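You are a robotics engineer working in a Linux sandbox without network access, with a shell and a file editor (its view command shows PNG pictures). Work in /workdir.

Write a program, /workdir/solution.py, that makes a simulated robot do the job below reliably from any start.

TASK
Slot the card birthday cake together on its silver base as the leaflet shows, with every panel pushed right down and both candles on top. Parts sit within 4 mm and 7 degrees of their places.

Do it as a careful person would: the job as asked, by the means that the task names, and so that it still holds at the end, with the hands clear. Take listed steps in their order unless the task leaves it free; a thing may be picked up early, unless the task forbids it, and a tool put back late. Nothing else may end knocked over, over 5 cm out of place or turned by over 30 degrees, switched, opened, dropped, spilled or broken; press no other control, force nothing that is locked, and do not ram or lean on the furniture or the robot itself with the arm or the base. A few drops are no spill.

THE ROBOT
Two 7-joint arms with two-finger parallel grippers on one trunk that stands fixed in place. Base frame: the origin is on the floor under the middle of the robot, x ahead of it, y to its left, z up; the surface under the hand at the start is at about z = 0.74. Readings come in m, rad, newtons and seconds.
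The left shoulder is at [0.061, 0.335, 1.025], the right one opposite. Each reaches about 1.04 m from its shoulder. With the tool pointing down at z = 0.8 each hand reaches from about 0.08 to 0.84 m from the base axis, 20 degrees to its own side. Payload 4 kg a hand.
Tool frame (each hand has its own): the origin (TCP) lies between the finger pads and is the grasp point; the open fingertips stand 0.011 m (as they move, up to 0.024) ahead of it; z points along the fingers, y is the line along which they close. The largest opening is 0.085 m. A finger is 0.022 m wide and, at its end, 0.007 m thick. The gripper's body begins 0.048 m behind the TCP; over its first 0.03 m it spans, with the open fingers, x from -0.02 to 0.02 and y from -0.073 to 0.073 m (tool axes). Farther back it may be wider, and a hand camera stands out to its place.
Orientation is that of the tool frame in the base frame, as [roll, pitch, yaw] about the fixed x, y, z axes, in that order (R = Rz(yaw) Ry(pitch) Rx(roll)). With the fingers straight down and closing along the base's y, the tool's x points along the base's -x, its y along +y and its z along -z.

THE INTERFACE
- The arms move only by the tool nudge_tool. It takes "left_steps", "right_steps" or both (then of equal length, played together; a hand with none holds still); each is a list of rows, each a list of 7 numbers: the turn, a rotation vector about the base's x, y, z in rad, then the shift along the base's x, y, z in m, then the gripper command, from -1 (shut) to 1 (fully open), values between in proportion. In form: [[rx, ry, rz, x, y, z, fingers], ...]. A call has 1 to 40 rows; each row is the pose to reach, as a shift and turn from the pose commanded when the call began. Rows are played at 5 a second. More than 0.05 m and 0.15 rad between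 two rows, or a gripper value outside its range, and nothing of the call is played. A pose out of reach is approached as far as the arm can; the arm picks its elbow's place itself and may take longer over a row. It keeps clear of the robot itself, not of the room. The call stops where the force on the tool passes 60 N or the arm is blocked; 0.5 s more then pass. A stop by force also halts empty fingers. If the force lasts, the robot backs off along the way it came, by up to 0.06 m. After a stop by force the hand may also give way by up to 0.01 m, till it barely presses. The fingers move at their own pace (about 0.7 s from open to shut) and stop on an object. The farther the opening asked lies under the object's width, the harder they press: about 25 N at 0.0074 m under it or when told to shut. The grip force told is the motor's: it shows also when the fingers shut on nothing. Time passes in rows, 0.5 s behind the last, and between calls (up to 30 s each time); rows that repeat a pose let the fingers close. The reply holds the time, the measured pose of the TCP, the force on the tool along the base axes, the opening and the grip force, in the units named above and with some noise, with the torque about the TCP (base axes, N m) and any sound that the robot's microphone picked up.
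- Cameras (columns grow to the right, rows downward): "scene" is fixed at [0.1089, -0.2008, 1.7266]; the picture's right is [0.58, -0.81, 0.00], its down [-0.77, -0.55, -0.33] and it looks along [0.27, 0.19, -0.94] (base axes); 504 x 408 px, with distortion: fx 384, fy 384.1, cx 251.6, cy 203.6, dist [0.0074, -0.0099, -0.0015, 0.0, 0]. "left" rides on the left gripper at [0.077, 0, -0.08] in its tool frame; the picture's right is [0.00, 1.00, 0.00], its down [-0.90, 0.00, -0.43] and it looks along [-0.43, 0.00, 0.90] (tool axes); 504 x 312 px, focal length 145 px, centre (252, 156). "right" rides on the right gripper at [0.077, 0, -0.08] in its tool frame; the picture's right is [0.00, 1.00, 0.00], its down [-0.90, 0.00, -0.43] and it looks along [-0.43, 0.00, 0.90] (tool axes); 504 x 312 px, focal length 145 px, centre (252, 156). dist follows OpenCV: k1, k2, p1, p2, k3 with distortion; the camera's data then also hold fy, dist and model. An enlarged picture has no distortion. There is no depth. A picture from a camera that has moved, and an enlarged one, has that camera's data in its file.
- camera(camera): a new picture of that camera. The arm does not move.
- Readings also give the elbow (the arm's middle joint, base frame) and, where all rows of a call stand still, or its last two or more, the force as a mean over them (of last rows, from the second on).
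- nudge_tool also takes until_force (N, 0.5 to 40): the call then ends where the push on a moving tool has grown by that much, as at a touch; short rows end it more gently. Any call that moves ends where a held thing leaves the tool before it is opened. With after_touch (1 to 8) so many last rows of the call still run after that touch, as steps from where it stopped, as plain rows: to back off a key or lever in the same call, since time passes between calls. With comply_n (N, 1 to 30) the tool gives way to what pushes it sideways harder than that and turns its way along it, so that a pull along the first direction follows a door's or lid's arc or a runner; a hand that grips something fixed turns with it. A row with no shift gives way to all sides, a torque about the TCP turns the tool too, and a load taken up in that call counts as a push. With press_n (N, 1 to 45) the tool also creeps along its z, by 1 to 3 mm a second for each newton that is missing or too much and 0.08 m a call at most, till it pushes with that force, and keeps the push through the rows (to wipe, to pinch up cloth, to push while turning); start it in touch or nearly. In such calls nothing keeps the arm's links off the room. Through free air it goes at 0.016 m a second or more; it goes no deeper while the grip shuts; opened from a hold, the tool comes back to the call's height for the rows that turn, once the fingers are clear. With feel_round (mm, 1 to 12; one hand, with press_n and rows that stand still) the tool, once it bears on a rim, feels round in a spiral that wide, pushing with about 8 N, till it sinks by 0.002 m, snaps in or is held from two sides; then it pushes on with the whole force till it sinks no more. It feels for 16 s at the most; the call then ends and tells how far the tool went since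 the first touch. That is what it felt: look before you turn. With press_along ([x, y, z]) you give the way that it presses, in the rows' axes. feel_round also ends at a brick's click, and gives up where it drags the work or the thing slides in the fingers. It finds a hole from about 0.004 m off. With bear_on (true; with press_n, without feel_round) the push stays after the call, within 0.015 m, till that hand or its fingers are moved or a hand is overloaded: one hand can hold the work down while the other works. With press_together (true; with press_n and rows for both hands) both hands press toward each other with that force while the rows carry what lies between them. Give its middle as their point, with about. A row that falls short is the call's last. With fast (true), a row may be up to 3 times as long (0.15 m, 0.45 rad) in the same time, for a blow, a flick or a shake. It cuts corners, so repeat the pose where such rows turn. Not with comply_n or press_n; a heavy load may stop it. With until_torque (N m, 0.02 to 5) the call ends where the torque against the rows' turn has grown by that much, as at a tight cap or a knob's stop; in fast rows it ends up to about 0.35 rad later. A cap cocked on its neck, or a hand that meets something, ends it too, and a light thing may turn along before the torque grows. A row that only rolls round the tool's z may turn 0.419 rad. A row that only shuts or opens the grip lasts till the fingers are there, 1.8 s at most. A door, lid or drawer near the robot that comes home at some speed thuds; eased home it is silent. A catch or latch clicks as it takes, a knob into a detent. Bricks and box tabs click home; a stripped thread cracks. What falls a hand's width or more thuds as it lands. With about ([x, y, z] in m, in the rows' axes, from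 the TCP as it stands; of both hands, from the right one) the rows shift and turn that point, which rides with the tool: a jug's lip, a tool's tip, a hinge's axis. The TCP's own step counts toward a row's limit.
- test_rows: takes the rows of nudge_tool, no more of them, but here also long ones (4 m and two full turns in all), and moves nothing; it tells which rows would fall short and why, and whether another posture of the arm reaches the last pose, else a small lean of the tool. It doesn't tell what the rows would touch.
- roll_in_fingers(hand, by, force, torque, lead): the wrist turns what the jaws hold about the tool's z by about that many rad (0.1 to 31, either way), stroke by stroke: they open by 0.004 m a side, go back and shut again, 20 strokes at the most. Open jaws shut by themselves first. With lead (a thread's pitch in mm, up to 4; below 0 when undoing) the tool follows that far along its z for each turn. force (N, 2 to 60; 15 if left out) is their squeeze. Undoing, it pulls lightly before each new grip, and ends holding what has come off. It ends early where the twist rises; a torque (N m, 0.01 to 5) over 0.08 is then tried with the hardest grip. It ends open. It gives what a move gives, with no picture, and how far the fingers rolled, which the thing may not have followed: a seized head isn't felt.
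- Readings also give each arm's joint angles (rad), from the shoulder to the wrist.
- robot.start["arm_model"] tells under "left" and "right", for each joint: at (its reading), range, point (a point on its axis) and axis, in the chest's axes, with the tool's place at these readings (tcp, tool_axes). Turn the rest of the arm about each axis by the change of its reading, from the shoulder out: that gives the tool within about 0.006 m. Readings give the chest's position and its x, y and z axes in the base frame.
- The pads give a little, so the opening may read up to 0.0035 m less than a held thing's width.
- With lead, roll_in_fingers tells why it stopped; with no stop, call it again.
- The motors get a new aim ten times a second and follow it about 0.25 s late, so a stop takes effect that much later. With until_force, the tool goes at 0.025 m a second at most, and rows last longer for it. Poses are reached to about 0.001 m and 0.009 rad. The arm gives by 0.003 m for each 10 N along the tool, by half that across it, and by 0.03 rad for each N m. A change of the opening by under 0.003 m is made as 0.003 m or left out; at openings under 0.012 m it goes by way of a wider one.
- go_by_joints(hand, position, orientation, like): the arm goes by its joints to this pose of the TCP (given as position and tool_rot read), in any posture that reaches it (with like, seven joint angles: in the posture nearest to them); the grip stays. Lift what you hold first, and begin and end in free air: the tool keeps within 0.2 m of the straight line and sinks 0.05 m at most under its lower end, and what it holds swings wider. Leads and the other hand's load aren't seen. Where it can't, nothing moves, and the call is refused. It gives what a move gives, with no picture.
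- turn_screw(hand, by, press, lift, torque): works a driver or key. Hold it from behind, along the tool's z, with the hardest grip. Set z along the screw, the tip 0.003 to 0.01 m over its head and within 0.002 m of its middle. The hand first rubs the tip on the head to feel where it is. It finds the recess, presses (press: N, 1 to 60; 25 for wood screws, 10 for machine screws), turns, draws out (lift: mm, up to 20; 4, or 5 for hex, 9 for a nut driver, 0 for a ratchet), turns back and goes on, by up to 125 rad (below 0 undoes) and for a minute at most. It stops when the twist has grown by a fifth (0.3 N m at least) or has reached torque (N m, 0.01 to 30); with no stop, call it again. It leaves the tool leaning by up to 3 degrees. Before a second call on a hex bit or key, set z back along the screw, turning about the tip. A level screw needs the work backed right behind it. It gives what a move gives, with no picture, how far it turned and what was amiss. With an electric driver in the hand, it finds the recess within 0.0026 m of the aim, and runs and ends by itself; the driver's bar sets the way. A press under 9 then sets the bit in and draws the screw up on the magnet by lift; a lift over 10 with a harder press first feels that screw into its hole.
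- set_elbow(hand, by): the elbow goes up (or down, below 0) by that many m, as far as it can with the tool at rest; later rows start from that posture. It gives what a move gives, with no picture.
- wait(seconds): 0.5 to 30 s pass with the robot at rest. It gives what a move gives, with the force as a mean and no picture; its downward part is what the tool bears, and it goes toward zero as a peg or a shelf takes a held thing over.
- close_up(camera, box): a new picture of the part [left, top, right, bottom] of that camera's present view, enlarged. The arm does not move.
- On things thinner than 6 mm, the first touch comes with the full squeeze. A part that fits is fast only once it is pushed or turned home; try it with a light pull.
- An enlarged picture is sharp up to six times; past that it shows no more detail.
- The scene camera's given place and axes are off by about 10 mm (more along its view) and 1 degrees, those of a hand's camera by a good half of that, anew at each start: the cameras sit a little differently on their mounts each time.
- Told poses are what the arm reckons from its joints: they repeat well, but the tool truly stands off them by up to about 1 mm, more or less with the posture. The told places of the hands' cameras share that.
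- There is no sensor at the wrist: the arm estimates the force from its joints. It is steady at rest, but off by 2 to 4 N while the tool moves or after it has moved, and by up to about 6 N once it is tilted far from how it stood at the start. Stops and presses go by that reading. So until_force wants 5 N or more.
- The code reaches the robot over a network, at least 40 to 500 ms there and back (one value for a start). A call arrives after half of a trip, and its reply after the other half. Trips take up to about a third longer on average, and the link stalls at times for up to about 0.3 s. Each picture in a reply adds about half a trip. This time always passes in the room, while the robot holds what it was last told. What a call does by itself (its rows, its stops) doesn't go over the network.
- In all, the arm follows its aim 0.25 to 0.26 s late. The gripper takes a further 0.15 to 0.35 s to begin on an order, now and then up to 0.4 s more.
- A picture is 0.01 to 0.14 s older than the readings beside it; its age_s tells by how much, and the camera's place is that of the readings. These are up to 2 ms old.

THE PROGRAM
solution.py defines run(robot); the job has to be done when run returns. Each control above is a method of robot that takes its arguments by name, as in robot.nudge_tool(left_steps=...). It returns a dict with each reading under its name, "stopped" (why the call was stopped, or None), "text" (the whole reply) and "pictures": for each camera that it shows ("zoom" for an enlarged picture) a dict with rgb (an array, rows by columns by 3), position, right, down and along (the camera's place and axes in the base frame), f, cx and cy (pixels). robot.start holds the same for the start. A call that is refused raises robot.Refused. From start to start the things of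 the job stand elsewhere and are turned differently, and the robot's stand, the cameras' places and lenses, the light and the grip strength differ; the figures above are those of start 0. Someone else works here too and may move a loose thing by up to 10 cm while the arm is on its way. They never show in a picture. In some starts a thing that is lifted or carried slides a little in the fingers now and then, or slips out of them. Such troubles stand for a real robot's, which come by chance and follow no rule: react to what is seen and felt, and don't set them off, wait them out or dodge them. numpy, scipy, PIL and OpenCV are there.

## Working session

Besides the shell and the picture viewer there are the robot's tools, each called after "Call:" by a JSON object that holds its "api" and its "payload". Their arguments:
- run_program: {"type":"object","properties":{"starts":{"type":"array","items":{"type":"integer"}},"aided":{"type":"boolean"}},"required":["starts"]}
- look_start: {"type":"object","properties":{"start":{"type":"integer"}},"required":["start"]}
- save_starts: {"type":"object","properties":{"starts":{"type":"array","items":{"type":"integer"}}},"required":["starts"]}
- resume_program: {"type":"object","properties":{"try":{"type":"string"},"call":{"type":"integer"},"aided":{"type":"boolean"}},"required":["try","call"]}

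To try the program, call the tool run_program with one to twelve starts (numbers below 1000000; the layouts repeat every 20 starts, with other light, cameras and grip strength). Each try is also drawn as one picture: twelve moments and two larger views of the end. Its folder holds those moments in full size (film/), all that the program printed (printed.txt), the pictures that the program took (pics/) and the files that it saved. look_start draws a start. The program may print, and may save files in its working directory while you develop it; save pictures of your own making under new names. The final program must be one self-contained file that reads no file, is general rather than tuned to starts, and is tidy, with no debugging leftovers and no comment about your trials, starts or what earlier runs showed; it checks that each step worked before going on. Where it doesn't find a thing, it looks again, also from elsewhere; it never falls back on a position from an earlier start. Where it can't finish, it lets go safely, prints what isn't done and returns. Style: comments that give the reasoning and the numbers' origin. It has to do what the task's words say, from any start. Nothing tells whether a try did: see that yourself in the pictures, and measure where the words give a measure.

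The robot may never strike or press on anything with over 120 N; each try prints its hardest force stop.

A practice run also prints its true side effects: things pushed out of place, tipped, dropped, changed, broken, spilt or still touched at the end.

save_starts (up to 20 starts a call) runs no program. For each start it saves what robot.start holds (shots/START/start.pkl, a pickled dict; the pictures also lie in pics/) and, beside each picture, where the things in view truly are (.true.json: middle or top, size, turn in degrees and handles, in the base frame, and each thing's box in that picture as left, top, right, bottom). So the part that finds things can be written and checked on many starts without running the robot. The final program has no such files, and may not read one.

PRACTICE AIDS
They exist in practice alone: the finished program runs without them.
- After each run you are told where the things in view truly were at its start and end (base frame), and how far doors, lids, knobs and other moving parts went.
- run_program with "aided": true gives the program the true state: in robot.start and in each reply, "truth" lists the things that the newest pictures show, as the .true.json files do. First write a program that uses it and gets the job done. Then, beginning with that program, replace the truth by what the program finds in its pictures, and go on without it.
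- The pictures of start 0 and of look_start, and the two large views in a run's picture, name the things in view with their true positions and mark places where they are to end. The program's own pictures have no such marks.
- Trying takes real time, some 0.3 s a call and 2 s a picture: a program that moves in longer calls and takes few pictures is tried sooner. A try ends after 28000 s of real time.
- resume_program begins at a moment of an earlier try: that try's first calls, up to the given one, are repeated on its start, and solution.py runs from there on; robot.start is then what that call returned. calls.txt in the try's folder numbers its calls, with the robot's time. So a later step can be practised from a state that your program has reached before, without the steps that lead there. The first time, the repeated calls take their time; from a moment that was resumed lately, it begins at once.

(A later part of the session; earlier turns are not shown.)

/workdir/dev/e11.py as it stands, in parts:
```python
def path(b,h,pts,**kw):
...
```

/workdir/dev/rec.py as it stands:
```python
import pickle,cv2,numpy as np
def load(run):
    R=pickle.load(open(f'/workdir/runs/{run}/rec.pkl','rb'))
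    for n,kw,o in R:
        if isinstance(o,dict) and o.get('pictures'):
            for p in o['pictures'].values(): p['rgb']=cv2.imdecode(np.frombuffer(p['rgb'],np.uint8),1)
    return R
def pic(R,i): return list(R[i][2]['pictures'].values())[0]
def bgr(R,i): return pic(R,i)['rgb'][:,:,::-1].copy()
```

```bash
cd /workdir; dev/rs.sh 055_start62 055_start67 055_start71 | cut -c1-170 | grep -v "^(.* none) #.* retrieve" | head -120; grep -v unwind runs/055_start64/log.txt | tail -22 | cut -c1-150 | head -12; grep -h "held from\|match_held\|HOLD" runs/055*/log.txt | head
```

```text
== 055_start62
FORCED DROP #42 row 5 of 17 at [364,40,960]
#49 fallen_candle at [374,43,759] up -9 tilt 70 0.83 e2 ttilt 70
#61 shove left [373,15,762] -> [360,148] True goal [360,167] [-0.2] [0.4] [0.3] [-0.1] [-0.2] [0.1] [0.3] [0.1] | #65 fallen_candle at [374,43,760] up -9 tilt 71 0.90 e1 
#77 shove left [370,15,762] -> [357,146] True goal [368,163] [0.2] [0.3] [-0.1] [-0.1] [-0.1] [-0] [0.2] [-0] | #81 fallen_candle at [374,44,760] up -9 tilt 73 0.90 e1 tt
#91 shove left [363,18,750] -> [378,109] True goal [392,121] [3.7!] [0.3] [0.4] [0.7] [0.5] [0.4] | #95 fallen_candle at [384,126,751] up -9 tilt 90 0.91 e1 ttilt 90
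#104 shove left [373,98,750] -> [368,152] True goal [383,163] [3.4] [0.4] [0.7] [0.5] [0.6] | #108 fallen_candle at [388,163,750] up -30 tilt 89 0.92 e1 ttilt 90
#116 shove left [423,172,750] -> [390,139] True goal [368,149] [3.7!] [0.4] [0.4] [0.3] | #120 fallen_candle at [370,150,750] up -78 tilt 90 0.96 e1 ttilt 90
#129 shove left [400,138,750] -> [346,140] True goal [333,157] [3.8!] [0.3] [0.1] [0.4] [0.5] | #133 fallen_candle at [418,197,751] up -84 tilt 90 0.99 e0 ttilt 90
#143 shove left [446,192,750] -> [366,183] True goal [351,194] [3.8!] [0.4] [0.1] [0.3] [0.1] [0.1] | #147 fallen_candle at [359,203,750] up -135 tilt 90 0.94 e2 ttilt 90
#155 shove left [345,230,750] -> [365,196] True goal [371,177] [3.5!] [0.3] [0.5] [0.4] | #159 fallen_candle at [374,178,750] up -150 tilt 90 0.92 e2 ttilt 90
#168 shove left [418,194,750] -> [352,176] True goal [316,165] [3.9!] [0.1] [0] [0.3] [-0.1] | #172 fallen_candle at [318,165,749] up -164 tilt 90 0.91 e3 ttilt 90
#179 shove left [334,140,750] -> [323,159] True goal [310,174] [3.6] [0.4] [0.5] | #183 fallen_candle at [313,175,750] up -153 tilt 90 0.92 e2 ttilt 90
#191 shove left [357,189,750] -> [330,183] True goal [293,171] [3.7!] [0.3] [0.3] [0.5] | #195 fallen_candle at [294,172,750] up -158 tilt 91 0.92 e2 ttilt 90
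#202 shove left [319,153,750] -> [315,164] True goal [293,175] [3.6!] [0.3] [0.6] | #206 fallen_candle at [293,174,751] up -153 tilt 90 0.92 e2 ttilt 90
#214 shove right [281,201,750] -> [284,189] True goal [294,172] [3.1] [0.3] [0.8] | #219 fallen_candle at [295,170,750] up -153 tilt 91 0.92 e1 ttilt 90
#226 shove left [303,144,750] -> [297,156] True goal [292,175] [3.6!] [0.3] [0.5] | #230 fallen_candle at [292,175,750] up -155 tilt 89 0.92 e2 ttilt 90
#237 scoop True left width 2.6 [-0]
#240 held from guess [-1.5,0,-0.4] tilt -17.6 e1 ttilt 70
#248 retrieve candle True
#250 held from guess [0.1,-0,0.6] tilt 1.1 e1 ttilt 0
HOLD [0.4,-0,48.2] [-0.  0.  0.]
#0 add candle
FORCED DROP #268 row 5 of 17 at [364,-10,960]
#275 fallen_candle at [368,-11,760] up 15 tilt 74 0.85 e2 ttilt 73
#288 shove left [360,16,753] -> [361,-120] False goal [368,-137] [-0.3] [-0] [0.4] [0.1] [-0.2] [-0] [-0.3] [-0.1] | #293 fallen_candle at [363,-29,752] up -2 tilt 91 0.9
#304 shove right [355,-2,750] -> [352,-110] True goal [366,-126] [3.1] [0.5] [0.3] [0.6] [0.5] [0.6] [0.3] | #308 fallen_candle at [379,-107,753] up 54 tilt 90 0.95 e3 tt
#316 shove right [349,-98,750] -> [380,-135] True goal [397,-128] [3.3] [0.3] [0.3] [0.3] | #320 fallen_candle at [400,-119,753] up 89 tilt 91 0.97 e3 ttilt 90
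#331 shove right [427,-113,750] -> [325,-112] True goal [308,-124] [3.2] [0.4] [0.3] [0.4] [0.4] [0.4] [0.6] | #335 fallen_candle at [329,-135,752] up 144 tilt 90 0.93 e2
#342 shove right [343,-110,750] -> [325,-125] True goal [318,-145] [3.2] [0.3] [0.5] | #346 fallen_candle at [321,-147,753] up 158 tilt 91 0.92 e2 ttilt 90
#353 shove right [366,-160,750] -> [328,-155] True goal [293,-141] [3.2] [0.4] [1.7] | #357 fallen_candle at [313,-145,753] up 159 tilt 90 0.93 e2 ttilt 90
#365 shove right [358,-157,750] -> [328,-153] True goal [292,-141] [3.3] [0.4] [0.6] [0.6] | #369 fallen_candle at [295,-139,752] up 154 tilt 92 0.93 e1 ttilt 90
#376 shove right [309,-115,750] -> [302,-130] True goal [292,-146] [3.5!] [0.3] [0.5] | #380 fallen_candle at [292,-147,752] up 155 tilt 92 0.93 e1 ttilt 90
#387 scoop True right width 2.6 [0.3]
#390 held from guess [-1.3,0,1.7] tilt -23.3 e1 ttilt 75
STOP #391 stopped in row 13 (right hand): the arm was blocked (upper arm on something outside); the commanded pose is now the measured one
TROUBLE #391 the right hand did not get there: stopped in row 13 (right hand): the arm was blocked (upper arm on something outside); the commanded pose is now the measure
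#393 held from guess [-0.6,-0,-0.4] tilt 0.2 e1 ttilt 75
STOP #394 stopped in row 13 (right hand): the arm was blocked (upper arm on something outside); the commanded pose is now the measured one
TROUBLE #394 the right hand did not get there: stopped in row 13 (right hand): the arm was blocked (upper arm on something outside); the commanded pose is now the measure
#396 held from guess [-0.1,-0,-0.5] tilt -0 e1 ttilt 75
STOP #397 stopped in row 13 (right hand): the arm was blocked (upper arm on something outside); the commanded pose is now the measured one
TROUBLE #397 the right hand did not get there: stopped in row 13 (right hand): the arm was blocked (upper arm on something outside); the commanded pose is now the measure
STOP #398 stopped in row 4 (right hand): the arm was blocked (upper arm on something outside); the commanded pose is now the measured one
TROUBLE #398 the right hand did not get there: stopped in row 4 (right hand): the arm was blocked (upper arm on something outside); the commanded pose is now the measured
== 055_start67
FORCED DROP #42 row 4 of 17 at [454,-20,960]
#49 fallen_candle at [457,-55,752] up -58 tilt 91 0.95 e1 ttilt 90
#57 shove right [491,-58,751] -> [453,-81] True goal [438,-65] [3!] [0.5] [0.5] [0.5] | #61 fallen_candle at [441,-61,752] up -99 tilt 89 0.97 e1 ttilt 90
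#68 shove right [413,-56,751] -> [473,-82] True goal [493,-83] [2.9] [0.4] [0.4!] | #72 fallen_candle at [449,-63,753] up -99 tilt 91 0.96 e2 ttilt 90
#82 shove right [463,-19,751] -> [427,-104] True goal [410,-137] [2.9] [0.4] [0.6] [0.5] [0.5] [0.5] | #86 fallen_candle at [413,-137,752] up -113 tilt 90 0.96 e2 ttilt 9
#95 shove right [389,-119,751] -> [442,-128] True goal [449,-145] [2.9!] [0.3] [0.4] [0.6] [0.3] | #99 fallen_candle at [447,-151,752] up -141 tilt 90 0.94 e2 ttilt 90
#107 shove right [449,-184,751] -> [421,-150] True goal [434,-134] [2.7] [0.4] [0.5] [0.9] | #111 fallen_candle at [436,-133,752] up -173 tilt 91 0.92 e2 ttilt 90
#119 shove right [455,-102,751] -> [450,-135] True goal [430,-147] [3.1] [0.4] [1.2] [0.4] | #123 fallen_candle at [435,-152,753] up 166 tilt 91 0.93 e3 ttilt 90
#132 shove right [481,-159,751] -> [431,-159] True goal [395,-148] [2.9!] [0.3] [0.4] [0.6] [0.6] | #136 fallen_candle at [400,-144,752] up 151 tilt 90 0.92 e2 ttilt 90
#143 shove right [412,-118,751] -> [404,-126] True goal [399,-146] [3.1!] [0.3] [1] | #147 fallen_candle at [399,-146,753] up 152 tilt 90 0.93 e2 ttilt 90
#154 shove right [436,-173,751] -> [427,-165] True goal [396,-143] [2.9] [0.4] [0.4] | #158 fallen_candle at [397,-144,753] up 152 tilt 91 0.93 e2 ttilt 90
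#165 shove right [387,-172,751] -> [390,-160] True goal [398,-141] [2.9] [0.3] [0.4] | #169 fallen_candle at [398,-142,751] up 153 tilt 90 0.92 e1 ttilt 90
#176 shove right [442,-158,751] -> [430,-156] True goal [395,-141] [3] [0.4] [0.4] | #180 fallen_candle at [396,-141,752] up 153 tilt 91 0.92 e2 ttilt 90
#187 shove right [374,-162,751] -> [382,-153] True goal [398,-140] [2.9!] [0.4] [0.5] | #191 fallen_candle at [398,-139,752] up 151 tilt 91 0.91 e1 ttilt 90
#198 shove right [399,-109,751] -> [393,-119] True goal [397,-142] [3!] [0.3] [0.6] | #202 fallen_candle at [397,-142,753] up 157 tilt 92 0.91 e2 ttilt 90
#209 shove right [424,-123,751] -> [417,-132] True goal [395,-143] [3.2] [0.4] [0.5] | #213 fallen_candle at [395,-144,752] up 153 tilt 91 0.92 e2 ttilt 90
#220 shove right [407,-117,751] -> [405,-129] True goal [395,-147] [3.1!] [0.3] [0.5] | #224 fallen_candle at [395,-147,752] up 154 tilt 91 0.93 e2 ttilt 90
#231 scoop True right width 2.3 [0.1]
#234 held from guess [1.5,-0,-2.1] tilt -17.8 e2 ttilt 69
STOP #235 stopped in row 15 (right hand): the arm was blocked (upper arm on something outside); the commanded pose is now the measured one
TROUBLE #235 the right hand did not get there: stopped in row 15 (right hand): the arm was blocked (upper arm on something outside); the commanded pose is now the measure
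#237 held from guess [0.2,-0,-0.1] tilt 0.3 e2 ttilt 69
STOP #238 stopped in row 15 (right hand): the arm was blocked (upper arm on something outside); the commanded pose is now the measured one
TROUBLE #238 the right hand did not get there: stopped in row 15 (right hand): the arm was blocked (upper arm on something outside); the commanded pose is now the measure
#240 held from guess [-0.2,0,0.2] tilt 0.1 e2 ttilt 69
STOP #241 stopped in row 15 (right hand): the arm was blocked (upper arm on something outside); the commanded pose is now the measured one
TROUBLE #241 the right hand did not get there: stopped in row 15 (right hand): the arm was blocked (upper arm on something outside); the commanded pose is now the measure
STOP #242 stopped in row 4 (right hand): the arm was blocked (upper arm on something outside); the commanded pose is now the measured one
TROUBLE #242 the right hand did not get there: stopped in row 4 (right hand): the arm was blocked (upper arm on something outside); the commanded pose is now the measured
== 055_start71
FORCED DROP #42 row 3 of 17 at [339,-124,961]
#49 fallen_candle at [357,-127,757] up 0 tilt 100 0.83 e3 ttilt 101
#60 shove right [350,-100,751] -> [350,-210] True goal [363,-225] [2.7] [0.4] [0.4] [0.4] [0.5] [0.5] [0.6] | #64 fallen_candle at [376,-186,753] up 57 tilt 90 0.93 e4 tt
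#74 shove right [350,-172,751] -> [403,-229] True goal [422,-229] [2.9] [0.4] [0.3] [0.5] [0.2] [0] | #78 fallen_candle at [416,-207,754] up 103 tilt 89 0.93 e4 ttilt 90
#89 shove right [441,-195,751] -> [342,-218] True goal [328,-234] [2.8] [0.4] [0.5] [0.4] [0.6] [0.4] [0.6] | #93 fallen_candle at [349,-239,754] up 156 tilt 90 0.90 e3 t
#101 shove right [393,-253,751] -> [365,-248] True goal [330,-234] [2.7] [0.4] [0.8] [0.3] | #105 fallen_candle at [333,-233,753] up 153 tilt 90 0.89 e3 ttilt 90
#113 shove right [347,-208,751] -> [328,-229] True goal [320,-248] [2.8] [0.4] [0.3] [0.3] | #117 fallen_candle at [323,-251,753] up 161 tilt 90 0.89 e3 ttilt 90
#125 shove right [369,-261,751] -> [327,-258] True goal [291,-245] [2.7!] [0.7] [0.6] [0.5] | #129 fallen_candle at [297,-240,754] up 145 tilt 89 0.91 e3 ttilt 90
#137 shove left [304,-212,751] -> [295,-226] True goal [293,-247] [3.2] [0.3] [-0] | #142 fallen_candle at [293,-248,754] up 156 tilt 89 0.90 e3 ttilt 90
#149 shove right [320,-229,751] -> [313,-238] True goal [291,-249] [2.9] [0.4] [0.7] | #153 fallen_candle at [292,-250,754] up 151 tilt 89 0.91 e4 ttilt 90
#160 shove right [335,-268,751] -> [323,-265] True goal [289,-249] [2.9!] [0.3] [0.4] | #164 fallen_candle at [288,-249,754] up 152 tilt 90 0.91 e3 ttilt 90
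#171 scoop True right width 2.4 [0.3]
#174 held from guess [-2.5,-0,0.1] tilt -17.3 e1 ttilt 66
STOP #175 stopped in row 14 (right hand): the arm was blocked (upper arm on something outside); the commanded pose is now the measured one
TROUBLE #175 the right hand did not get there: stopped in row 14 (right hand): the arm was blocked (upper arm on something outside); the commanded pose is now the measure
#177 held from guess [-0.5,0,-0.1] tilt 0.1 e1 ttilt 66
STOP #178 stopped in row 14 (right hand): the arm was blocked (upper arm on something outside); the commanded pose is now the measured one
TROUBLE #178 the right hand did not get there: stopped in row 14 (right hand): the arm was blocked (upper arm on something outside); the commanded pose is now the measure
#180 held from guess [-0.1,0,-0.2] tilt -0.1 e1 ttilt 66
STOP #181 stopped in row 14 (right hand): the arm was blocked (upper arm on something outside); the commanded pose is now the measured one
TROUBLE #181 the right hand did not get there: stopped in row 14 (right hand): the arm was blocked (upper arm on something outside); the commanded pose is now the measure
STOP #182 stopped in row 4 (right hand): the arm was blocked (upper arm on something outside); the commanded pose is now the measured one
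TROUBLE #182 the right hand did not get there: stopped in row 4 (right hand): the arm was blocked (upper arm on something outside); the commanded pose is now the measured
  56.6 #30 survey low pink panel [([-80.0, 290.0], -90), ([-136.0, 290.0], -91), ([32.0, 291.0], -90), ([-27.0, 291.0], -90), ([86.0, 290.0], -90)] 
  56.6 #30 survey low pink panel [] 
  56.6 #30 survey low pink panel [([-80.0, 290.0], -90), ([-136.0, 290.0], -91), ([32.0, 291.0], -90), ([-27.0, 291.0], -90), ([86.0, 290.0], -90)] 
  56.6 #30 survey tall cream panel [([85.0, -290.0], -90), ([34.0, -290.0], -90), ([-20.0, -290.0], -90), ([-68.0, -290.0], -90), ([-120.0, -290.0], -
  56.6 #30 survey medium cream panel [([33.0, -290.0], -90), ([-23.0, -290.0], -90), ([86.0, -290.0], -90), ([-73.0, -290.0], -91), ([-127.0, -290.0],
  56.6 #30 survey medium cream panel [([33.0, -290.0], -90), ([-23.0, -290.0], -90), ([86.0, -290.0], -90), ([-73.0, -290.0], -91), ([-127.0, -290.0],
  56.6 #30 survey low cream panel [([-79.0, -291.0], -91), ([-135.0, -290.0], -89), ([31.0, -290.0], -90), ([-27.0, -290.0], -90), ([86.0, -290.0], -9
  56.6 #30 survey low cream panel [([-79.0, -291.0], -91), ([-135.0, -290.0], -89), ([31.0, -290.0], -90), ([-27.0, -290.0], -90), ([86.0, -290.0], -9
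  56.6 #30 survey candle [([-139.0, 37.0], 90), ([-140.0, -41.0], 90)] 
  56.6 #30 survey candle [([-139.0, 37.0], 90), ([-140.0, -41.0], 90)] 
  61.7 #32 track_base None 
  61.7 #34 track_base None 
 523.9 #240 match_held from guess [-1.5, 0.0, -0.4] tilt -17.6 err [-0.7, 0.7, 0.0] tyaw -9.0 ttilt 70 
 541.3 #250 match_held from guess [0.1, -0.0, 0.6] tilt 1.1 err [-0.7, 0.0, -0.1] tyaw 0.0 ttilt 0 
 541.3 HOLD [0.4, -0.0, 48.2] [-0.  0.  0.]
 860.0 #390 match_held from guess [-1.3, 0.0, 1.7] tilt -23.3 err [0.2, -0.4, -0.4] tyaw -168.0 ttilt 75 
 867.4 #393 match_held from guess [-0.6, -0.0, -0.4] tilt 0.2 err [-0.2, -0.6, -0.5] tyaw -168.0 ttilt 75 
 874.8 #396 match_held from guess [-0.1, -0.0, -0.5] tilt -0.0 err [0.4, -0.5, -0.2] tyaw -165.0 ttilt 75 
 515.6 #234 match_held from guess [1.5, -0.0, -2.1] tilt -17.8 err [1.6, -0.8, -0.4] tyaw -163.0 ttilt 69 
 523.4 #237 match_held from guess [0.2, -0.0, -0.1] tilt 0.3 err [1.6, -1.2, -0.3] tyaw -165.0 ttilt 69 
 531.8 #240 match_held from guess [-0.2, 0.0, 0.2] tilt 0.1 err [1.7, -0.7, -0.7] tyaw -165.0 ttilt 69 
 394.4 #174 match_held from guess [-2.5, -0.0, 0.1] tilt -17.3 err [0.4, -1.1, 0.2] tyaw -176.0 ttilt 66 
```

```bash
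cd /workdir && python - <<'E'
import sys; sys.path.insert(0,'dev')
from rec import *
import numpy as np
for run,h,idx in (('055_start62','left',range(237,249)),('055_start62','right',range(387,392)),('055_start71','right',range(171,176))):
    R=load(run)
    for i in idx:
        n,k,o=R[i]
        if h+'_elbow' in o and (h+'_steps' in k or k.get('hand')==h): print(run[4:],i,n[:5],np.round(o[h+'_position'],2),np.degrees(o[h+'_tool_rot']).round(),'elbow',np.round(o[h+'_elbow'],2),np.round(o[h+'_joint angles'],2))
m=R[0][2]['arm_model']['right']; print({k:v for k,v in m.items() if k!='joints'} if isinstance(m,dict) else m)
E
ls dev; grep -h "blocked" runs/0[0-4]*/log.txt runs/0[0-4]*/calls.txt 2>/dev/null | cut -c1-120 | sort | uniq | head; python - <<'E'
import cv2,numpy as np,glob
ims=[cv2.resize(cv2.imread(f),(336,208)) for s in range(0,10) for f in sorted(glob.glob(f'/workdir/shots/{s}/pics/*_[lr]*.png'))]
ims=ims[:20]; print(len(ims))
if len(ims)==20: cv2.imwrite('/workdir/view/a.png',np.vstack([np.hstack(ims[k:k+4]) for k in range(0,20,4)]))
E
```

```text
start62 237 nudge [0.37 0.16 0.99] [-180.   -0.  -90.] elbow [0.13 0.32 1.44] [ 0.18  0.17 -0.36  1.87  0.06  1.11  1.01]
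start62 238 nudge [0.47 0.01 0.95] [-180.   -0.   -0.] elbow [0.24 0.2  1.38] [ 0.65  0.56 -0.02  1.4   0.02  1.18 -0.67]
start62 241 nudge [0.45 0.18 0.97] [180. -70. -90.] elbow [0.23 0.69 1.15] [-1.1   1.28 -1.4   1.95  0.02  0.75  1.58]
start62 242 nudge [0.44 0.18 0.85] [180. -70. -90.] elbow [0.26 0.7  1.06] [-1.06  1.51 -1.2   1.94  0.18  0.65  1.72]
start62 243 nudge [0.44 0.18 0.84] [180. -69. -90.] elbow [0.26 0.7  1.06] [-1.06  1.5  -1.19  1.94  0.18  0.64  1.72]
start62 244 nudge [0.45 0.18 0.84] [180. -69. -90.] elbow [0.26 0.7  1.06] [-1.06  1.5  -1.19  1.94  0.18  0.64  1.72]
start62 245 nudge [0.45 0.16 0.8 ] [-180.   -1.  -90.] elbow [0.31 0.31 1.36] [ 0.12  0.66 -0.4   1.93  0.4   0.62  0.8 ]
start62 246 nudge [0.45 0.16 0.8 ] [-180.   -1.  -90.] elbow [0.31 0.31 1.36] [ 0.12  0.66 -0.4   1.93  0.4   0.62  0.8 ]
start62 247 nudge [0.47 0.01 0.96] [-180.   -1.    0.] elbow [0.25 0.21 1.38] [ 0.58  0.55 -0.15  1.4   0.1   1.18 -0.74]
start62 387 nudge [ 0.36 -0.14  0.99] [180.   0.  90.] elbow [ 0.14 -0.31  1.44] [ 0.29  0.2  -0.34  1.83  0.08  1.12  0.92]
start62 388 nudge [0.46 0.01 0.95] [180.   0.   0.] elbow [ 0.24 -0.18  1.37] [ 0.72  0.6   0.02  1.33 -0.01  1.22 -0.7 ]
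start62 391 nudge [ 0.45 -0.08  0.96] [-160.  -47.   44.] elbow [ 0.25 -0.53  1.34] [-0.77  0.72 -1.26  2.2  -0.23  0.14  0.93]
start71 171 nudge [ 0.36 -0.24  0.99] [180.   0.  90.] elbow [ 0.1  -0.34  1.44] [-0.05  0.1  -0.38  1.94  0.05  1.1   1.22]
start71 172 nudge [ 0.46 -0.09  0.96] [180.  -0.   0.] elbow [ 0.23 -0.25  1.4 ] [ 0.48  0.46 -0.11  1.56  0.06  1.12 -0.59]
start71 175 nudge [ 0.45 -0.21  0.97] [-166.  -49.   58.] elbow [ 0.18 -0.63  1.3 ] [-1.16  0.87 -1.35  2.08 -0.04  0.57  1.19]
{'at': [-0.66131, 0.54699, -1.34163, 1.44234, 0.53198, 1.56416, 2.4932], 'range': [[-3.05433, 3.05433], [-2.19911, 2.19911], [-3.05433, 3.05433], [0.03491, 2.53073], [-3.05433, 3.05433], [-2.04204, 2.04204], [-3.05433, 3.05433]], 'point': [[0.06, -0.33, -0.1284], [0.0567, -0.3342, 0.0], [0.1391, -0.4065, 0.1797], [0.2222, -0.4693, 0.3626], [0.3851, -0.3392, 0.3642], [0.4695, -0.2751, 0.3634], [0.4693, -0.2752, 0.1959]], 'axis': [[0.0, 0.0, 1.0], [0.6141, 0.7892, 0.0], [-0.4105, 0.3194, -0.8541], [-0.5169, 0.6901, 0.5065], [-0.7976, -0.6032, 0.0078], [-0.6032, 0.7976, -0.0007], [0.0006, 0.0013, 1.0]], 'slides': [False, False, False, False, False, False, False], 'tcp': [0.4692, -0.2754, 0.0539], 'tool_axes': [[-1.0, 0.0008, 0.0006], [0.0008, 1.0, -0.0013], [-0.0006, -0.0013, -1.0]]}
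capture.py
drop.py
e1.py
e10.py
e11.py
e12.py
e13.py
e14.py
e15.py
e16.py
e17.py
e18.py
e19.py
e2.py
e3.py
e4.py
e5.py
e6.py
e7.py
e8.py
e9.py
ed.py
fallset.py
k2.py
k3.py
k4.py
k5.py
kin.py
lib0.py
rec.py
rect.py
rect2.py
rect3.py
regress.py
replay.py
rs.sh
sheet.py
summ.py
t1.py
t10.py
t11.py
t12.py
t13.py
t14.py
t15.py
t16.py
t17.py
t18.py
t19.py
t2.py
t20.py
t21.py
t22.py
t23.py
t24.py
t25.py
t26.py
t27.py
t28.py
t29.py
t3.py
t30.py
t31.py
t32.py
t4.py
t5.py
t6.py
t7.py
t8.py
t9.py
wrap.py
x0.py
x1.py
x10.py
x11.py
x12.py
x13.py
x2.py
x3.py
x4.py
x5.py
x6.py
x7.py
x9.py
20
```

```bash
cd /workdir && ls && wc -l src/*.py && cat build.sh && cat src/a_head.py
```

```text
build.sh
cases
dev
old
pics
runs
shots
solution.py
src
start0
view
  206 src/a_head.py
  241 src/b_see.py
  310 src/c_parts.py
  140 src/d_hand.py
  196 src/e_push.py
  712 src/f_job.py
 1805 total
#!/bin/bash
# build.sh [dev]
cd /workdir
if [ "$1" = dev ]; then cat src/*.py dev/wrap.py > solution.py; else cat src/*.py > solution.py; fi
python -c "import ast;ast.parse(open('solution.py').read())" && wc -l solution.py
"""Slot the card birthday cake together on its silver base.

The leaflet's order: the five pink panels go into the base's slots, tallest first; the five
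cream panels go crosswise into the pink ones; the two candles go on the tall pink panel.

The slots leave 0.3 mm a side, far less than the cameras are mounted to, so each hand's camera
is first calibrated on the base. Then, part by part, one hand finds and takes the part, the
other hand's camera measures how it lies in the fingers, and the first hand feels it into its
place and pushes it down till the height shows that it is home.

Lengths are in m and angles in rad. Sizes of the kit were measured in close-up pictures.
"""
import itertools
from contextlib import suppress
from dataclasses import dataclass
from functools import partial

import cv2
import numpy as np
from scipy import ndimage
from scipy.optimize import least_squares
from scipy.spatial import cKDTree
from scipy.spatial.transform import Rotation

MM = 0.001
QUARTER = np.pi / 2
X, Y, Z = np.eye(3)


class Trouble(Exception):
    """A step did not work."""


class Slipped(Trouble):
    """The part is not in the fingers."""


# ---------------------------------------------------------------------------------- geometry

def length(vector):
    return np.linalg.norm(vector, axis=-1)


def turn(vector):
    return Rotation.from_rotvec(vector).as_matrix()


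def turn_between(R_from, R_to):
    return Rotation.from_matrix(R_to @ R_from.T).as_rotvec()


class Pose:
    """A rigid frame: its origin p and its axes, the columns of R. Calling it maps points."""

    def __init__(self, p=(0, 0, 0), R=np.eye(3)):
        self.p, self.R = np.array(p, float), np.array(R, float)

    def __mul__(self, other):
        return Pose(self(other.p), self.R @ other.R)

    def __call__(self, points):
        return np.asarray(points) @ self.R.T + self.p

    def inverse(self):
        return Pose(-self.p @ self.R, self.R.T)

    def shifted(self, by):
        return Pose(self.p + by, self.R)

    def at_height(self, z):
        return self.shifted(Z * (z - self.p[2]))

    def varied(self, change):
        """This frame shifted by change[:3] and turned by change[3:], both in its own axes."""
        return self * Pose(change[:3], turn(change[3:]))

    @property
    def yaw(self):
        return np.arctan2(self.R[1, 0], self.R[0, 0])


def upright(p, yaw=0.0):
    return Pose(p, turn(Z * yaw))


def nearest_yaw(yaw, wanted):
    """The parts look the same after half a turn: the equal yaw that is nearest to the wanted."""
    return yaw + np.pi * round((wanted - yaw) / np.pi)


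def grid(centre, half, step):
    """A level square of points round the centre; its rows go along x, its columns along y."""
    count = round(half / step)
    ticks = np.arange(-count, count + 1) * step
    return np.asarray(centre) + ticks[:, None, None] * X + ticks[None, :, None] * Y


def flat(points):
    """Points seen from above, as complex numbers: multiplying turns them."""
    return points[..., 0] + 1j * points[..., 1]


def unflat(spots):
    return np.stack([spots.real, spots.imag, 0 * spots.real], axis=-1)


def corners(low, high):
    return np.array(list(itertools.product(*zip(low, high))))


# ----------------------------------------------------------------------------------- the kit
# The base's frame lies in the middle of its top, with the slots along its y. A part's frame
# has x along the card and z up; it lies in the middle of the edge that the part stands on
# (a pink panel's tab reaches below it).

TABLE = 0.74
BOARD_THICKNESS = 10 * MM
BASE_RADIUS, BASE_THICKNESS = 85 * MM, 12 * MM
SLOTS = np.array([0, 30, -30, 58, -58]) * MM      # in the leaflet's order; slits lie alike
SLOT_LENGTH, SLOT_WIDTH = 50.8 * MM, 2.6 * MM
CARD = 2 * MM
TAB, TAB_WIDTH = 9 * MM, 50 * MM
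HOLDER, HOLDER_DEPTH = 12 * MM, 22 * MM           # the blocks that the parts wait in

TIER_TOPS = np.array([34, 62, 88]) * MM
DOT_HEIGHTS = np.array([15.5, 43.5, 69.5]) * MM
DOT_RADIUS = 1.35 * MM
ICING = 8.5 * MM                                  # the printed band along each tier's top
# Width and number of printed dots of each tier, from the bottom up.
TALL = ((148 * MM, 14), (102 * MM, 10), (50 * MM, 5))
MEDIUM = ((135.3 * MM, 13), (82.5 * MM, 8))
LOW = ((91.9 * MM, 9),)

CANDLE_WIDTH, CANDLE_HEIGHT = 16 * MM, 54 * MM
CANDLE_BODY = 41 * MM                             # the teal part, under the flame
FLAME_WIDTH, FLAME_MIDDLE = 7 * MM, 46 * MM
NOTCH_OFFSET, NOTCH_SEAT = 15 * MM, 73 * MM       # where a candle's foot ends on the tall pink
NOTCH_CATCH = 7 * MM

# How far off a part may be, along the card and across it, and still find its way in (measured
# by trying: tabs and slits have slanted corners, but the base's slots have none).
PLAY = {"pink": (2 * MM, 0.6 * MM), "cream": (2.5 * MM, 1.3 * MM), "teal": (1.6 * MM, MM)}


@dataclass(eq=False)
class Part:
    name: str
    colour: str
    tiers: tuple
    width: float
    height: float
    tab: float
    place: Pose          # where it belongs, in the base's frame
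    catch: float         # how far over that place it first meets its slot
    release: float       # how far over that place the fingers let go
    grip_along: float    # the fingers' place along the card
    grip_depth: float    # how far the fingertips reach down from its top

    def box(self, margin):
        """Corners of a box round the part, in its own frame."""
        half = self.width / 2 + margin
        return corners([-half, -margin, -self.tab - margin], [half, margin, self.height + margin])

    def holder(self):
        """Points all over the top of the block that it waits in."""
        points = grid(Z * (HOLDER - self.tab), 40 * MM, MM)
        return points[(abs(points[..., 0]) < self.width / 2 + 6 * MM)
                      & (abs(points[..., 1]) < HOLDER_DEPTH / 2)]

    def outline(self):
        """Points round the part's edge, 2 mm apart; their mean is near its centre of mass."""
        widths = [width for width, _ in self.tiers] or [self.width, FLAME_WIDTH]
        levels = [0, *TIER_TOPS] if self.tiers else [0, CANDLE_BODY, self.height]
        side = [(TAB_WIDTH / 2, 0, -self.tab), (TAB_WIDTH / 2, 0, 0)] if self.tab else []
        side += [(width / 2, 0, z) for k, width in enumerate(widths) for z in levels[k:k + 2]]
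        ring = np.array(side + [(-x, y, z) for x, y, z in side[::-1]] + side[:1])
        return np.vstack([np.linspace(a, b, round(length(b - a) / (2 * MM)), endpoint=False)
                          for a, b in zip(ring, ring[1:])])


def leaflet():
    """The twelve parts in the order of the leaflet's steps.

    The fingers' knuckles begin 39 mm behind the tips and must stay over the next panel, which
    is up to 28 mm taller. So a panel is let go a little high, and then pushed down. A cream
    panel is held 15 mm off its middle, where the 22 mm wide fingers pass between two pink ones.
    A candle is held by its body, and let go just short of its seat: a push would bend the pink
    panel, which springs back and tips the candles.
    """
    sizes = [("tall", TALL)] + 2 * [("medium", MEDIUM)] + 2 * [("low", LOW)]
    pinks, creams = [], []
    for (size, tiers), offset in zip(sizes, SLOTS):
        width, height = tiers[0][0], TIER_TOPS[len(tiers) - 1]
        pinks.append(Part(f"{size} pink panel", "pink", tiers, width, height, TAB,
                          upright(X * offset, QUARTER), catch=TAB, release=4 * MM,
                          grip_along=0, grip_depth=15 * MM))
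        creams.append(Part(f"{size} cream panel", "cream", tiers, width, height, 0,
                           upright(Y * offset), catch=height, release=7 * MM,
                           grip_along=15 * MM, grip_depth=17 * MM))
    candles = [Part("candle", "teal", (), CANDLE_WIDTH, CANDLE_HEIGHT, 0,
                    upright([0, side * NOTCH_OFFSET, NOTCH_SEAT]), catch=NOTCH_CATCH,
                    release=1.5 * MM, grip_along=0, grip_depth=26 * MM)
               for side in (-1, 1)]
    return pinks + creams + candles
```

```bash
cd /workdir && cat src/b_see.py
```

```text
# ---------------------------------------------------------------------------------- pictures

class View:
    """A picture and the camera that took it; mount is the camera's error on its hand."""

    def __init__(self, picture, mount=Pose()):
        axes = np.array([picture[k] for k in ("right", "down", "along")], float).T
        self.told = Pose(picture["position"], Rotation.from_matrix(axes).as_matrix())
        self.camera = self.told * mount
        self.f = picture["f"]
        self.centre = np.array([picture["cx"], picture["cy"]]) - 0.5    # in pixel indices
        self.rgb = np.asarray(picture["rgb"], np.float32)

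    def project(self, points, camera=None):
        local = (camera or self.camera).inverse()(points)
        return self.centre + self.f * local[..., :2] / np.maximum(local[..., 2:], 1e-6)

    def rays(self, pixels):
        return np.insert((pixels - self.centre) / self.f, 2, 1, axis=-1)

    def onto_plane(self, pixels, point, normal):
        rays = self.rays(pixels) @ self.camera.R.T
        reach = ((point - self.camera.p) @ normal) / (rays @ normal)
        return self.camera.p + rays * reach[..., None]

    def sample(self, channel, points, outside=np.nan):
        """The channel's values where these points show."""
        u, v = np.moveaxis(self.project(points), -1, 0)
        return ndimage.map_coordinates(channel, [v, u], order=1, cval=outside)

    def ratio(self, a, b):
        """Log ratio of two colours, the same in light and shade; the 8 calms dark pixels."""
        a, b = (self.rgb[..., "rgb".index(name)] + 8 for name in (a, b))
        return np.log(a / b)

    def brightness(self):
        """Red light without the gamma, so that a blurred edge lies at half height."""
        return (self.rgb[..., 0] / 255) ** 2.2

    def board(self):
        """1 on the blue board (blue over red: 0.7 and more), 0 on the rest (0.3 and less)."""
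        return ramp(self.ratio("b", "r"), 0.4, 0.65)

    def pink(self):
        """Only the pink card has less green than both red and blue."""
        return ramp(np.minimum(self.ratio("r", "g"), self.ratio("b", "g")), 0.03, 0.13)

    def brown(self):
        """Red over green is 0.5 on the brown icing and about 0 on the cream card."""
        return ramp(self.ratio("r", "g"), 0.15, 0.3) * (1 - self.pink())

    def teal(self):
        """Green over the other two is 0.32 on a candle and 0.03 on the board; flames are red."""
        green = (self.ratio("g", "r") + self.ratio("g", "b")) / 2
        return ramp(green, 0.08, 0.28) * ramp(self.ratio("g", "r"), 0, 0.3)

    def flame(self):
        """Green over blue is about 1 on a candle's flame, and 0.3 on wood and cream card."""
        return ramp(self.ratio("g", "b"), 0.45, 0.75)


def ramp(value, low, high):
    return np.clip((value - low) / (high - low), 0, 1)


def fit_pose(pose, misfit, freedom, noise=0.2):
    """Robust fit of misfits in mm; freedom is how far each of the six changes may go (0: not)."""
    free = np.flatnonzero(freedom)
    scale = np.asarray(freedom, float)[free]

    def varied(x):
        change = np.zeros(6)
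        change[free] = x * scale
        return pose.varied(change)

    fit = least_squares(lambda x: np.r_[misfit(varied(x)), noise * x], np.zeros(len(free)),
                        loss="soft_l1", f_scale=noise)
    return varied(fit.x)


@dataclass
class Edges:
    """Edge points of a flat thing (in its own frame) and the pixels where they were seen."""
    view: View
    points: np.ndarray
    normals: np.ndarray
    face: np.ndarray
    pixels: np.ndarray

    def misfit(self, pose, camera=None):
        """How far each edge lies from where the pose puts it, in mm."""
        camera = pose.inverse() * (camera or self.view.camera)
        rays = self.view.rays(self.pixels) @ camera.R.T
        reach = ((self.points - camera.p) @ self.face) / (rays @ self.face)
        seen = camera.p + rays * reach[:, None]
        return ((seen - self.points) * self.normals).sum(axis=1) / MM

    def agreeing(self, pose, within=0.5):
        return (abs(self.misfit(pose)) < within).sum()


def find_edges(view, channel, least, pose, outline, reach):
    """Look along each normal of the outline for the steepest fall, of at least that height."""
    points, normals, face = outline
    steps, step = np.linspace(-reach, reach, 41, retstep=True)
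    profiles = view.sample(channel, pose(points[:, None] + normals[:, None] * steps[:, None]))
    blur = max(1.5, 0.4 * MM / step)              # about a pixel
    fall = ndimage.gaussian_filter1d(profiles, blur, axis=1, order=1, mode="nearest")
    fall *= -blur * np.sqrt(2 * np.pi)            # a sharp step now reads as its height
    seen = np.isfinite(fall).all(axis=1)
    fall = np.nan_to_num(fall)
    best = fall.argmax(axis=1)
    seen &= (best > 0) & (best < len(steps) - 1) & (fall.max(axis=1) > least)
    before, peak, after = (fall[seen, best[seen] + k] for k in (-1, 0, 1))
    offset = steps[best[seen]] + step / 2 * (before - after) / (before - 2 * peak + after - 1e-9)
    pixels = view.project(pose(points[seen] + normals[seen] * offset[:, None]))
    return Edges(view, points[seen], normals[seen], face, pixels)


def fit_outline(view, channel, least, pose, outline, freedom, reaches):
    """Draw the pose onto the outline's edges, searching less widely each time."""
    for reach in reaches:
        edges = find_edges(view, channel, least, pose, outline, reach)
        if len(edges.points) >= 8:
            pose = fit_pose(pose, edges.misfit, freedom)
    return pose, edges


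# -------------------------------------------------------------------------- seeing the base

BASE_BOX = corners([-0.1, -0.1, 0], [0.1, 0.1, 0])
BASE_CONTRAST = 0.04      # the shaded silver is still this much brighter than board and slots
DISC_SCORE = 0.35         # an empty base scores about 0.9, one with panels on it 0.5


def base_outline(slots=()):
    """The rim (120 points) and these slots; normals point from the bright top into the dark."""
    angles = np.linspace(0, 2 * np.pi, 120, endpoint=False)
    normals = list(np.c_[np.cos(angles), np.sin(angles), 0 * angles])
    points = [normal * BASE_RADIUS for normal in normals]
    for x, side in itertools.product(slots, (-1, 1)):
        for y in np.linspace(-0.42, 0.42, 8) * SLOT_LENGTH:
            points.append([x + side * SLOT_WIDTH / 2, y, 0])
            normals.append(-side * X)
        points.append([x, side * SLOT_LENGTH / 2, 0])
        normals.append(-side * Y)
    return np.array(points), np.array(normals), Z


def spot_base(view, near, radius):
    """Middle of the best disc of the base's size with blue board all round it, and its score."""
    step, ring = 2 * MM, 16 * MM
    places = grid(near, radius + BASE_RADIUS + ring, step)
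    board = view.sample(view.board(), places, outside=0.5)
    beyond = length(grid([0, 0, 0], BASE_RADIUS + ring, step)) - BASE_RADIUS
    outer, inner = (beyond > step) & (beyond < ring), (beyond < -step) & (beyond > -ring)
    score = cv2.filter2D(board, -1, (outer / outer.sum() - inner / inner.sum()).astype(np.float32))
    best = np.unravel_index(score.argmax(), score.shape)
    return places[best], score[best]


def slot_yaw(view, base, slots):
    """The turn of the base, from where it is thought to be, at which its slots look darkest."""
    along = np.linspace(-0.4, 0.4, 9) * SLOT_LENGTH
    lines = (slots[:, None, None] * X + along[:, None] * Y).reshape(-1, 3)
    widened = ndimage.minimum_filter(view.brightness(), 5)
    yaws = np.radians(np.arange(-90, 90))
    light = [view.sample(widened, base(lines @ turn(Z * yaw).T), outside=1).mean() for yaw in yaws]
    return yaws[np.argmin(ndimage.gaussian_filter1d(light, 1.5, mode="wrap"))]


def empty_base_edges(view, near):
    """Rim and slots of the empty base in a picture from a camera that is not yet calibrated.

    Such a camera may be 0.02 m and 0.03 rad off, so all six changes are left free.
    """
    light = view.brightness()
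    base = upright(spot_base(view, near.p, 0.03)[0], near.yaw)
    base, _ = fit_outline(view, light, BASE_CONTRAST, base, base_outline(),
                          [0.02, 0.02, 0.02, 0.01, 0.01, 0], [20 * MM, 8 * MM, 4 * MM, 2 * MM])
    base = base.varied([0, 0, 0, 0, 0, slot_yaw(view, base, SLOTS)])
    base, edges = fit_outline(view, light, BASE_CONTRAST, base, base_outline(SLOTS),
                              [0.02, 0.02, 0.02, 0.03, 0.03, 0.03], [2.8 * MM, 1.4 * MM, 1.4 * MM])
    return upright(base.p, base.yaw), edges


def fit_mount(sightings, base):
    """The camera's mount and the level base that explain all the sightings, and the misfits."""
    def poses(x):
        return Pose().varied(x[:6]), base.varied([*x[6:9], 0, 0, x[9]])

    def misfit(x):
        mount, place = poses(x)
        return np.concatenate([edges.misfit(place, edges.view.told * mount) for edges in sightings])

    spread = np.repeat([0.01, 0.02], 3)           # how far mounts are said to be off
    fit = least_squares(lambda x: np.r_[misfit(x), 0.2 * x[:6] / spread], np.zeros(10),
                        loss="soft_l1", f_scale=0.2, x_scale=MM)
    return *poses(fit.x), misfit(fit.x)


def track_base(view, base, slots):
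    """The base near its last place, by its rim and its empty slots; None if it isn't there.

    With all panels in, half of the rim's 120 points still show.
    """
    light = view.brightness()
    base, rim = fit_outline(view, light, BASE_CONTRAST, base, base_outline(),
                            [5 * MM, 5 * MM, 0, 0, 0, 0], [5 * MM, 2 * MM])
    if rim.agreeing(base) < 35:
        return None
    if not len(slots):
        return base
    for turned in (0, slot_yaw(view, base, slots)):
        fitted, edges = fit_outline(view, light, BASE_CONTRAST, base.varied([0, 0, 0, 0, 0, turned]),
                                    base_outline(slots), [2 * MM, 2 * MM, 0, 0, 0, 0.02],
                                    [2 * MM, 1.4 * MM])
        on_slots = length(edges.points) < BASE_RADIUS - MM
        if (abs(edges.misfit(fitted)[on_slots]) < 0.5).sum() > 12 * len(slots):     # of 18 each
            return fitted
    return None


def align_base(view, base):
    """The base, turned to suit the pink panels if they are off by more than their slots allow.

    Projected onto one level, their level edges keep their direction, and make the sharpest
    stripes when summed along it.
    """
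    places, pink = grid(Z * TIER_TOPS[0], 0.065, MM), view.pink()

    def sharpness(yaw):
        stripes = view.sample(pink, base(places @ turn(Z * yaw).T), outside=0).mean(axis=1)
        return np.sum(np.diff(stripes) ** 2)

    yaw = 0
    for degrees in (np.arange(-90, 90), np.arange(-1, 1, 0.1)):
        yaw = max(yaw + np.radians(degrees), key=sharpness)
    return base.varied([0, 0, 0, 0, 0, yaw]) if abs(yaw) > (SLOT_WIDTH - CARD) / TAB_WIDTH else base
```

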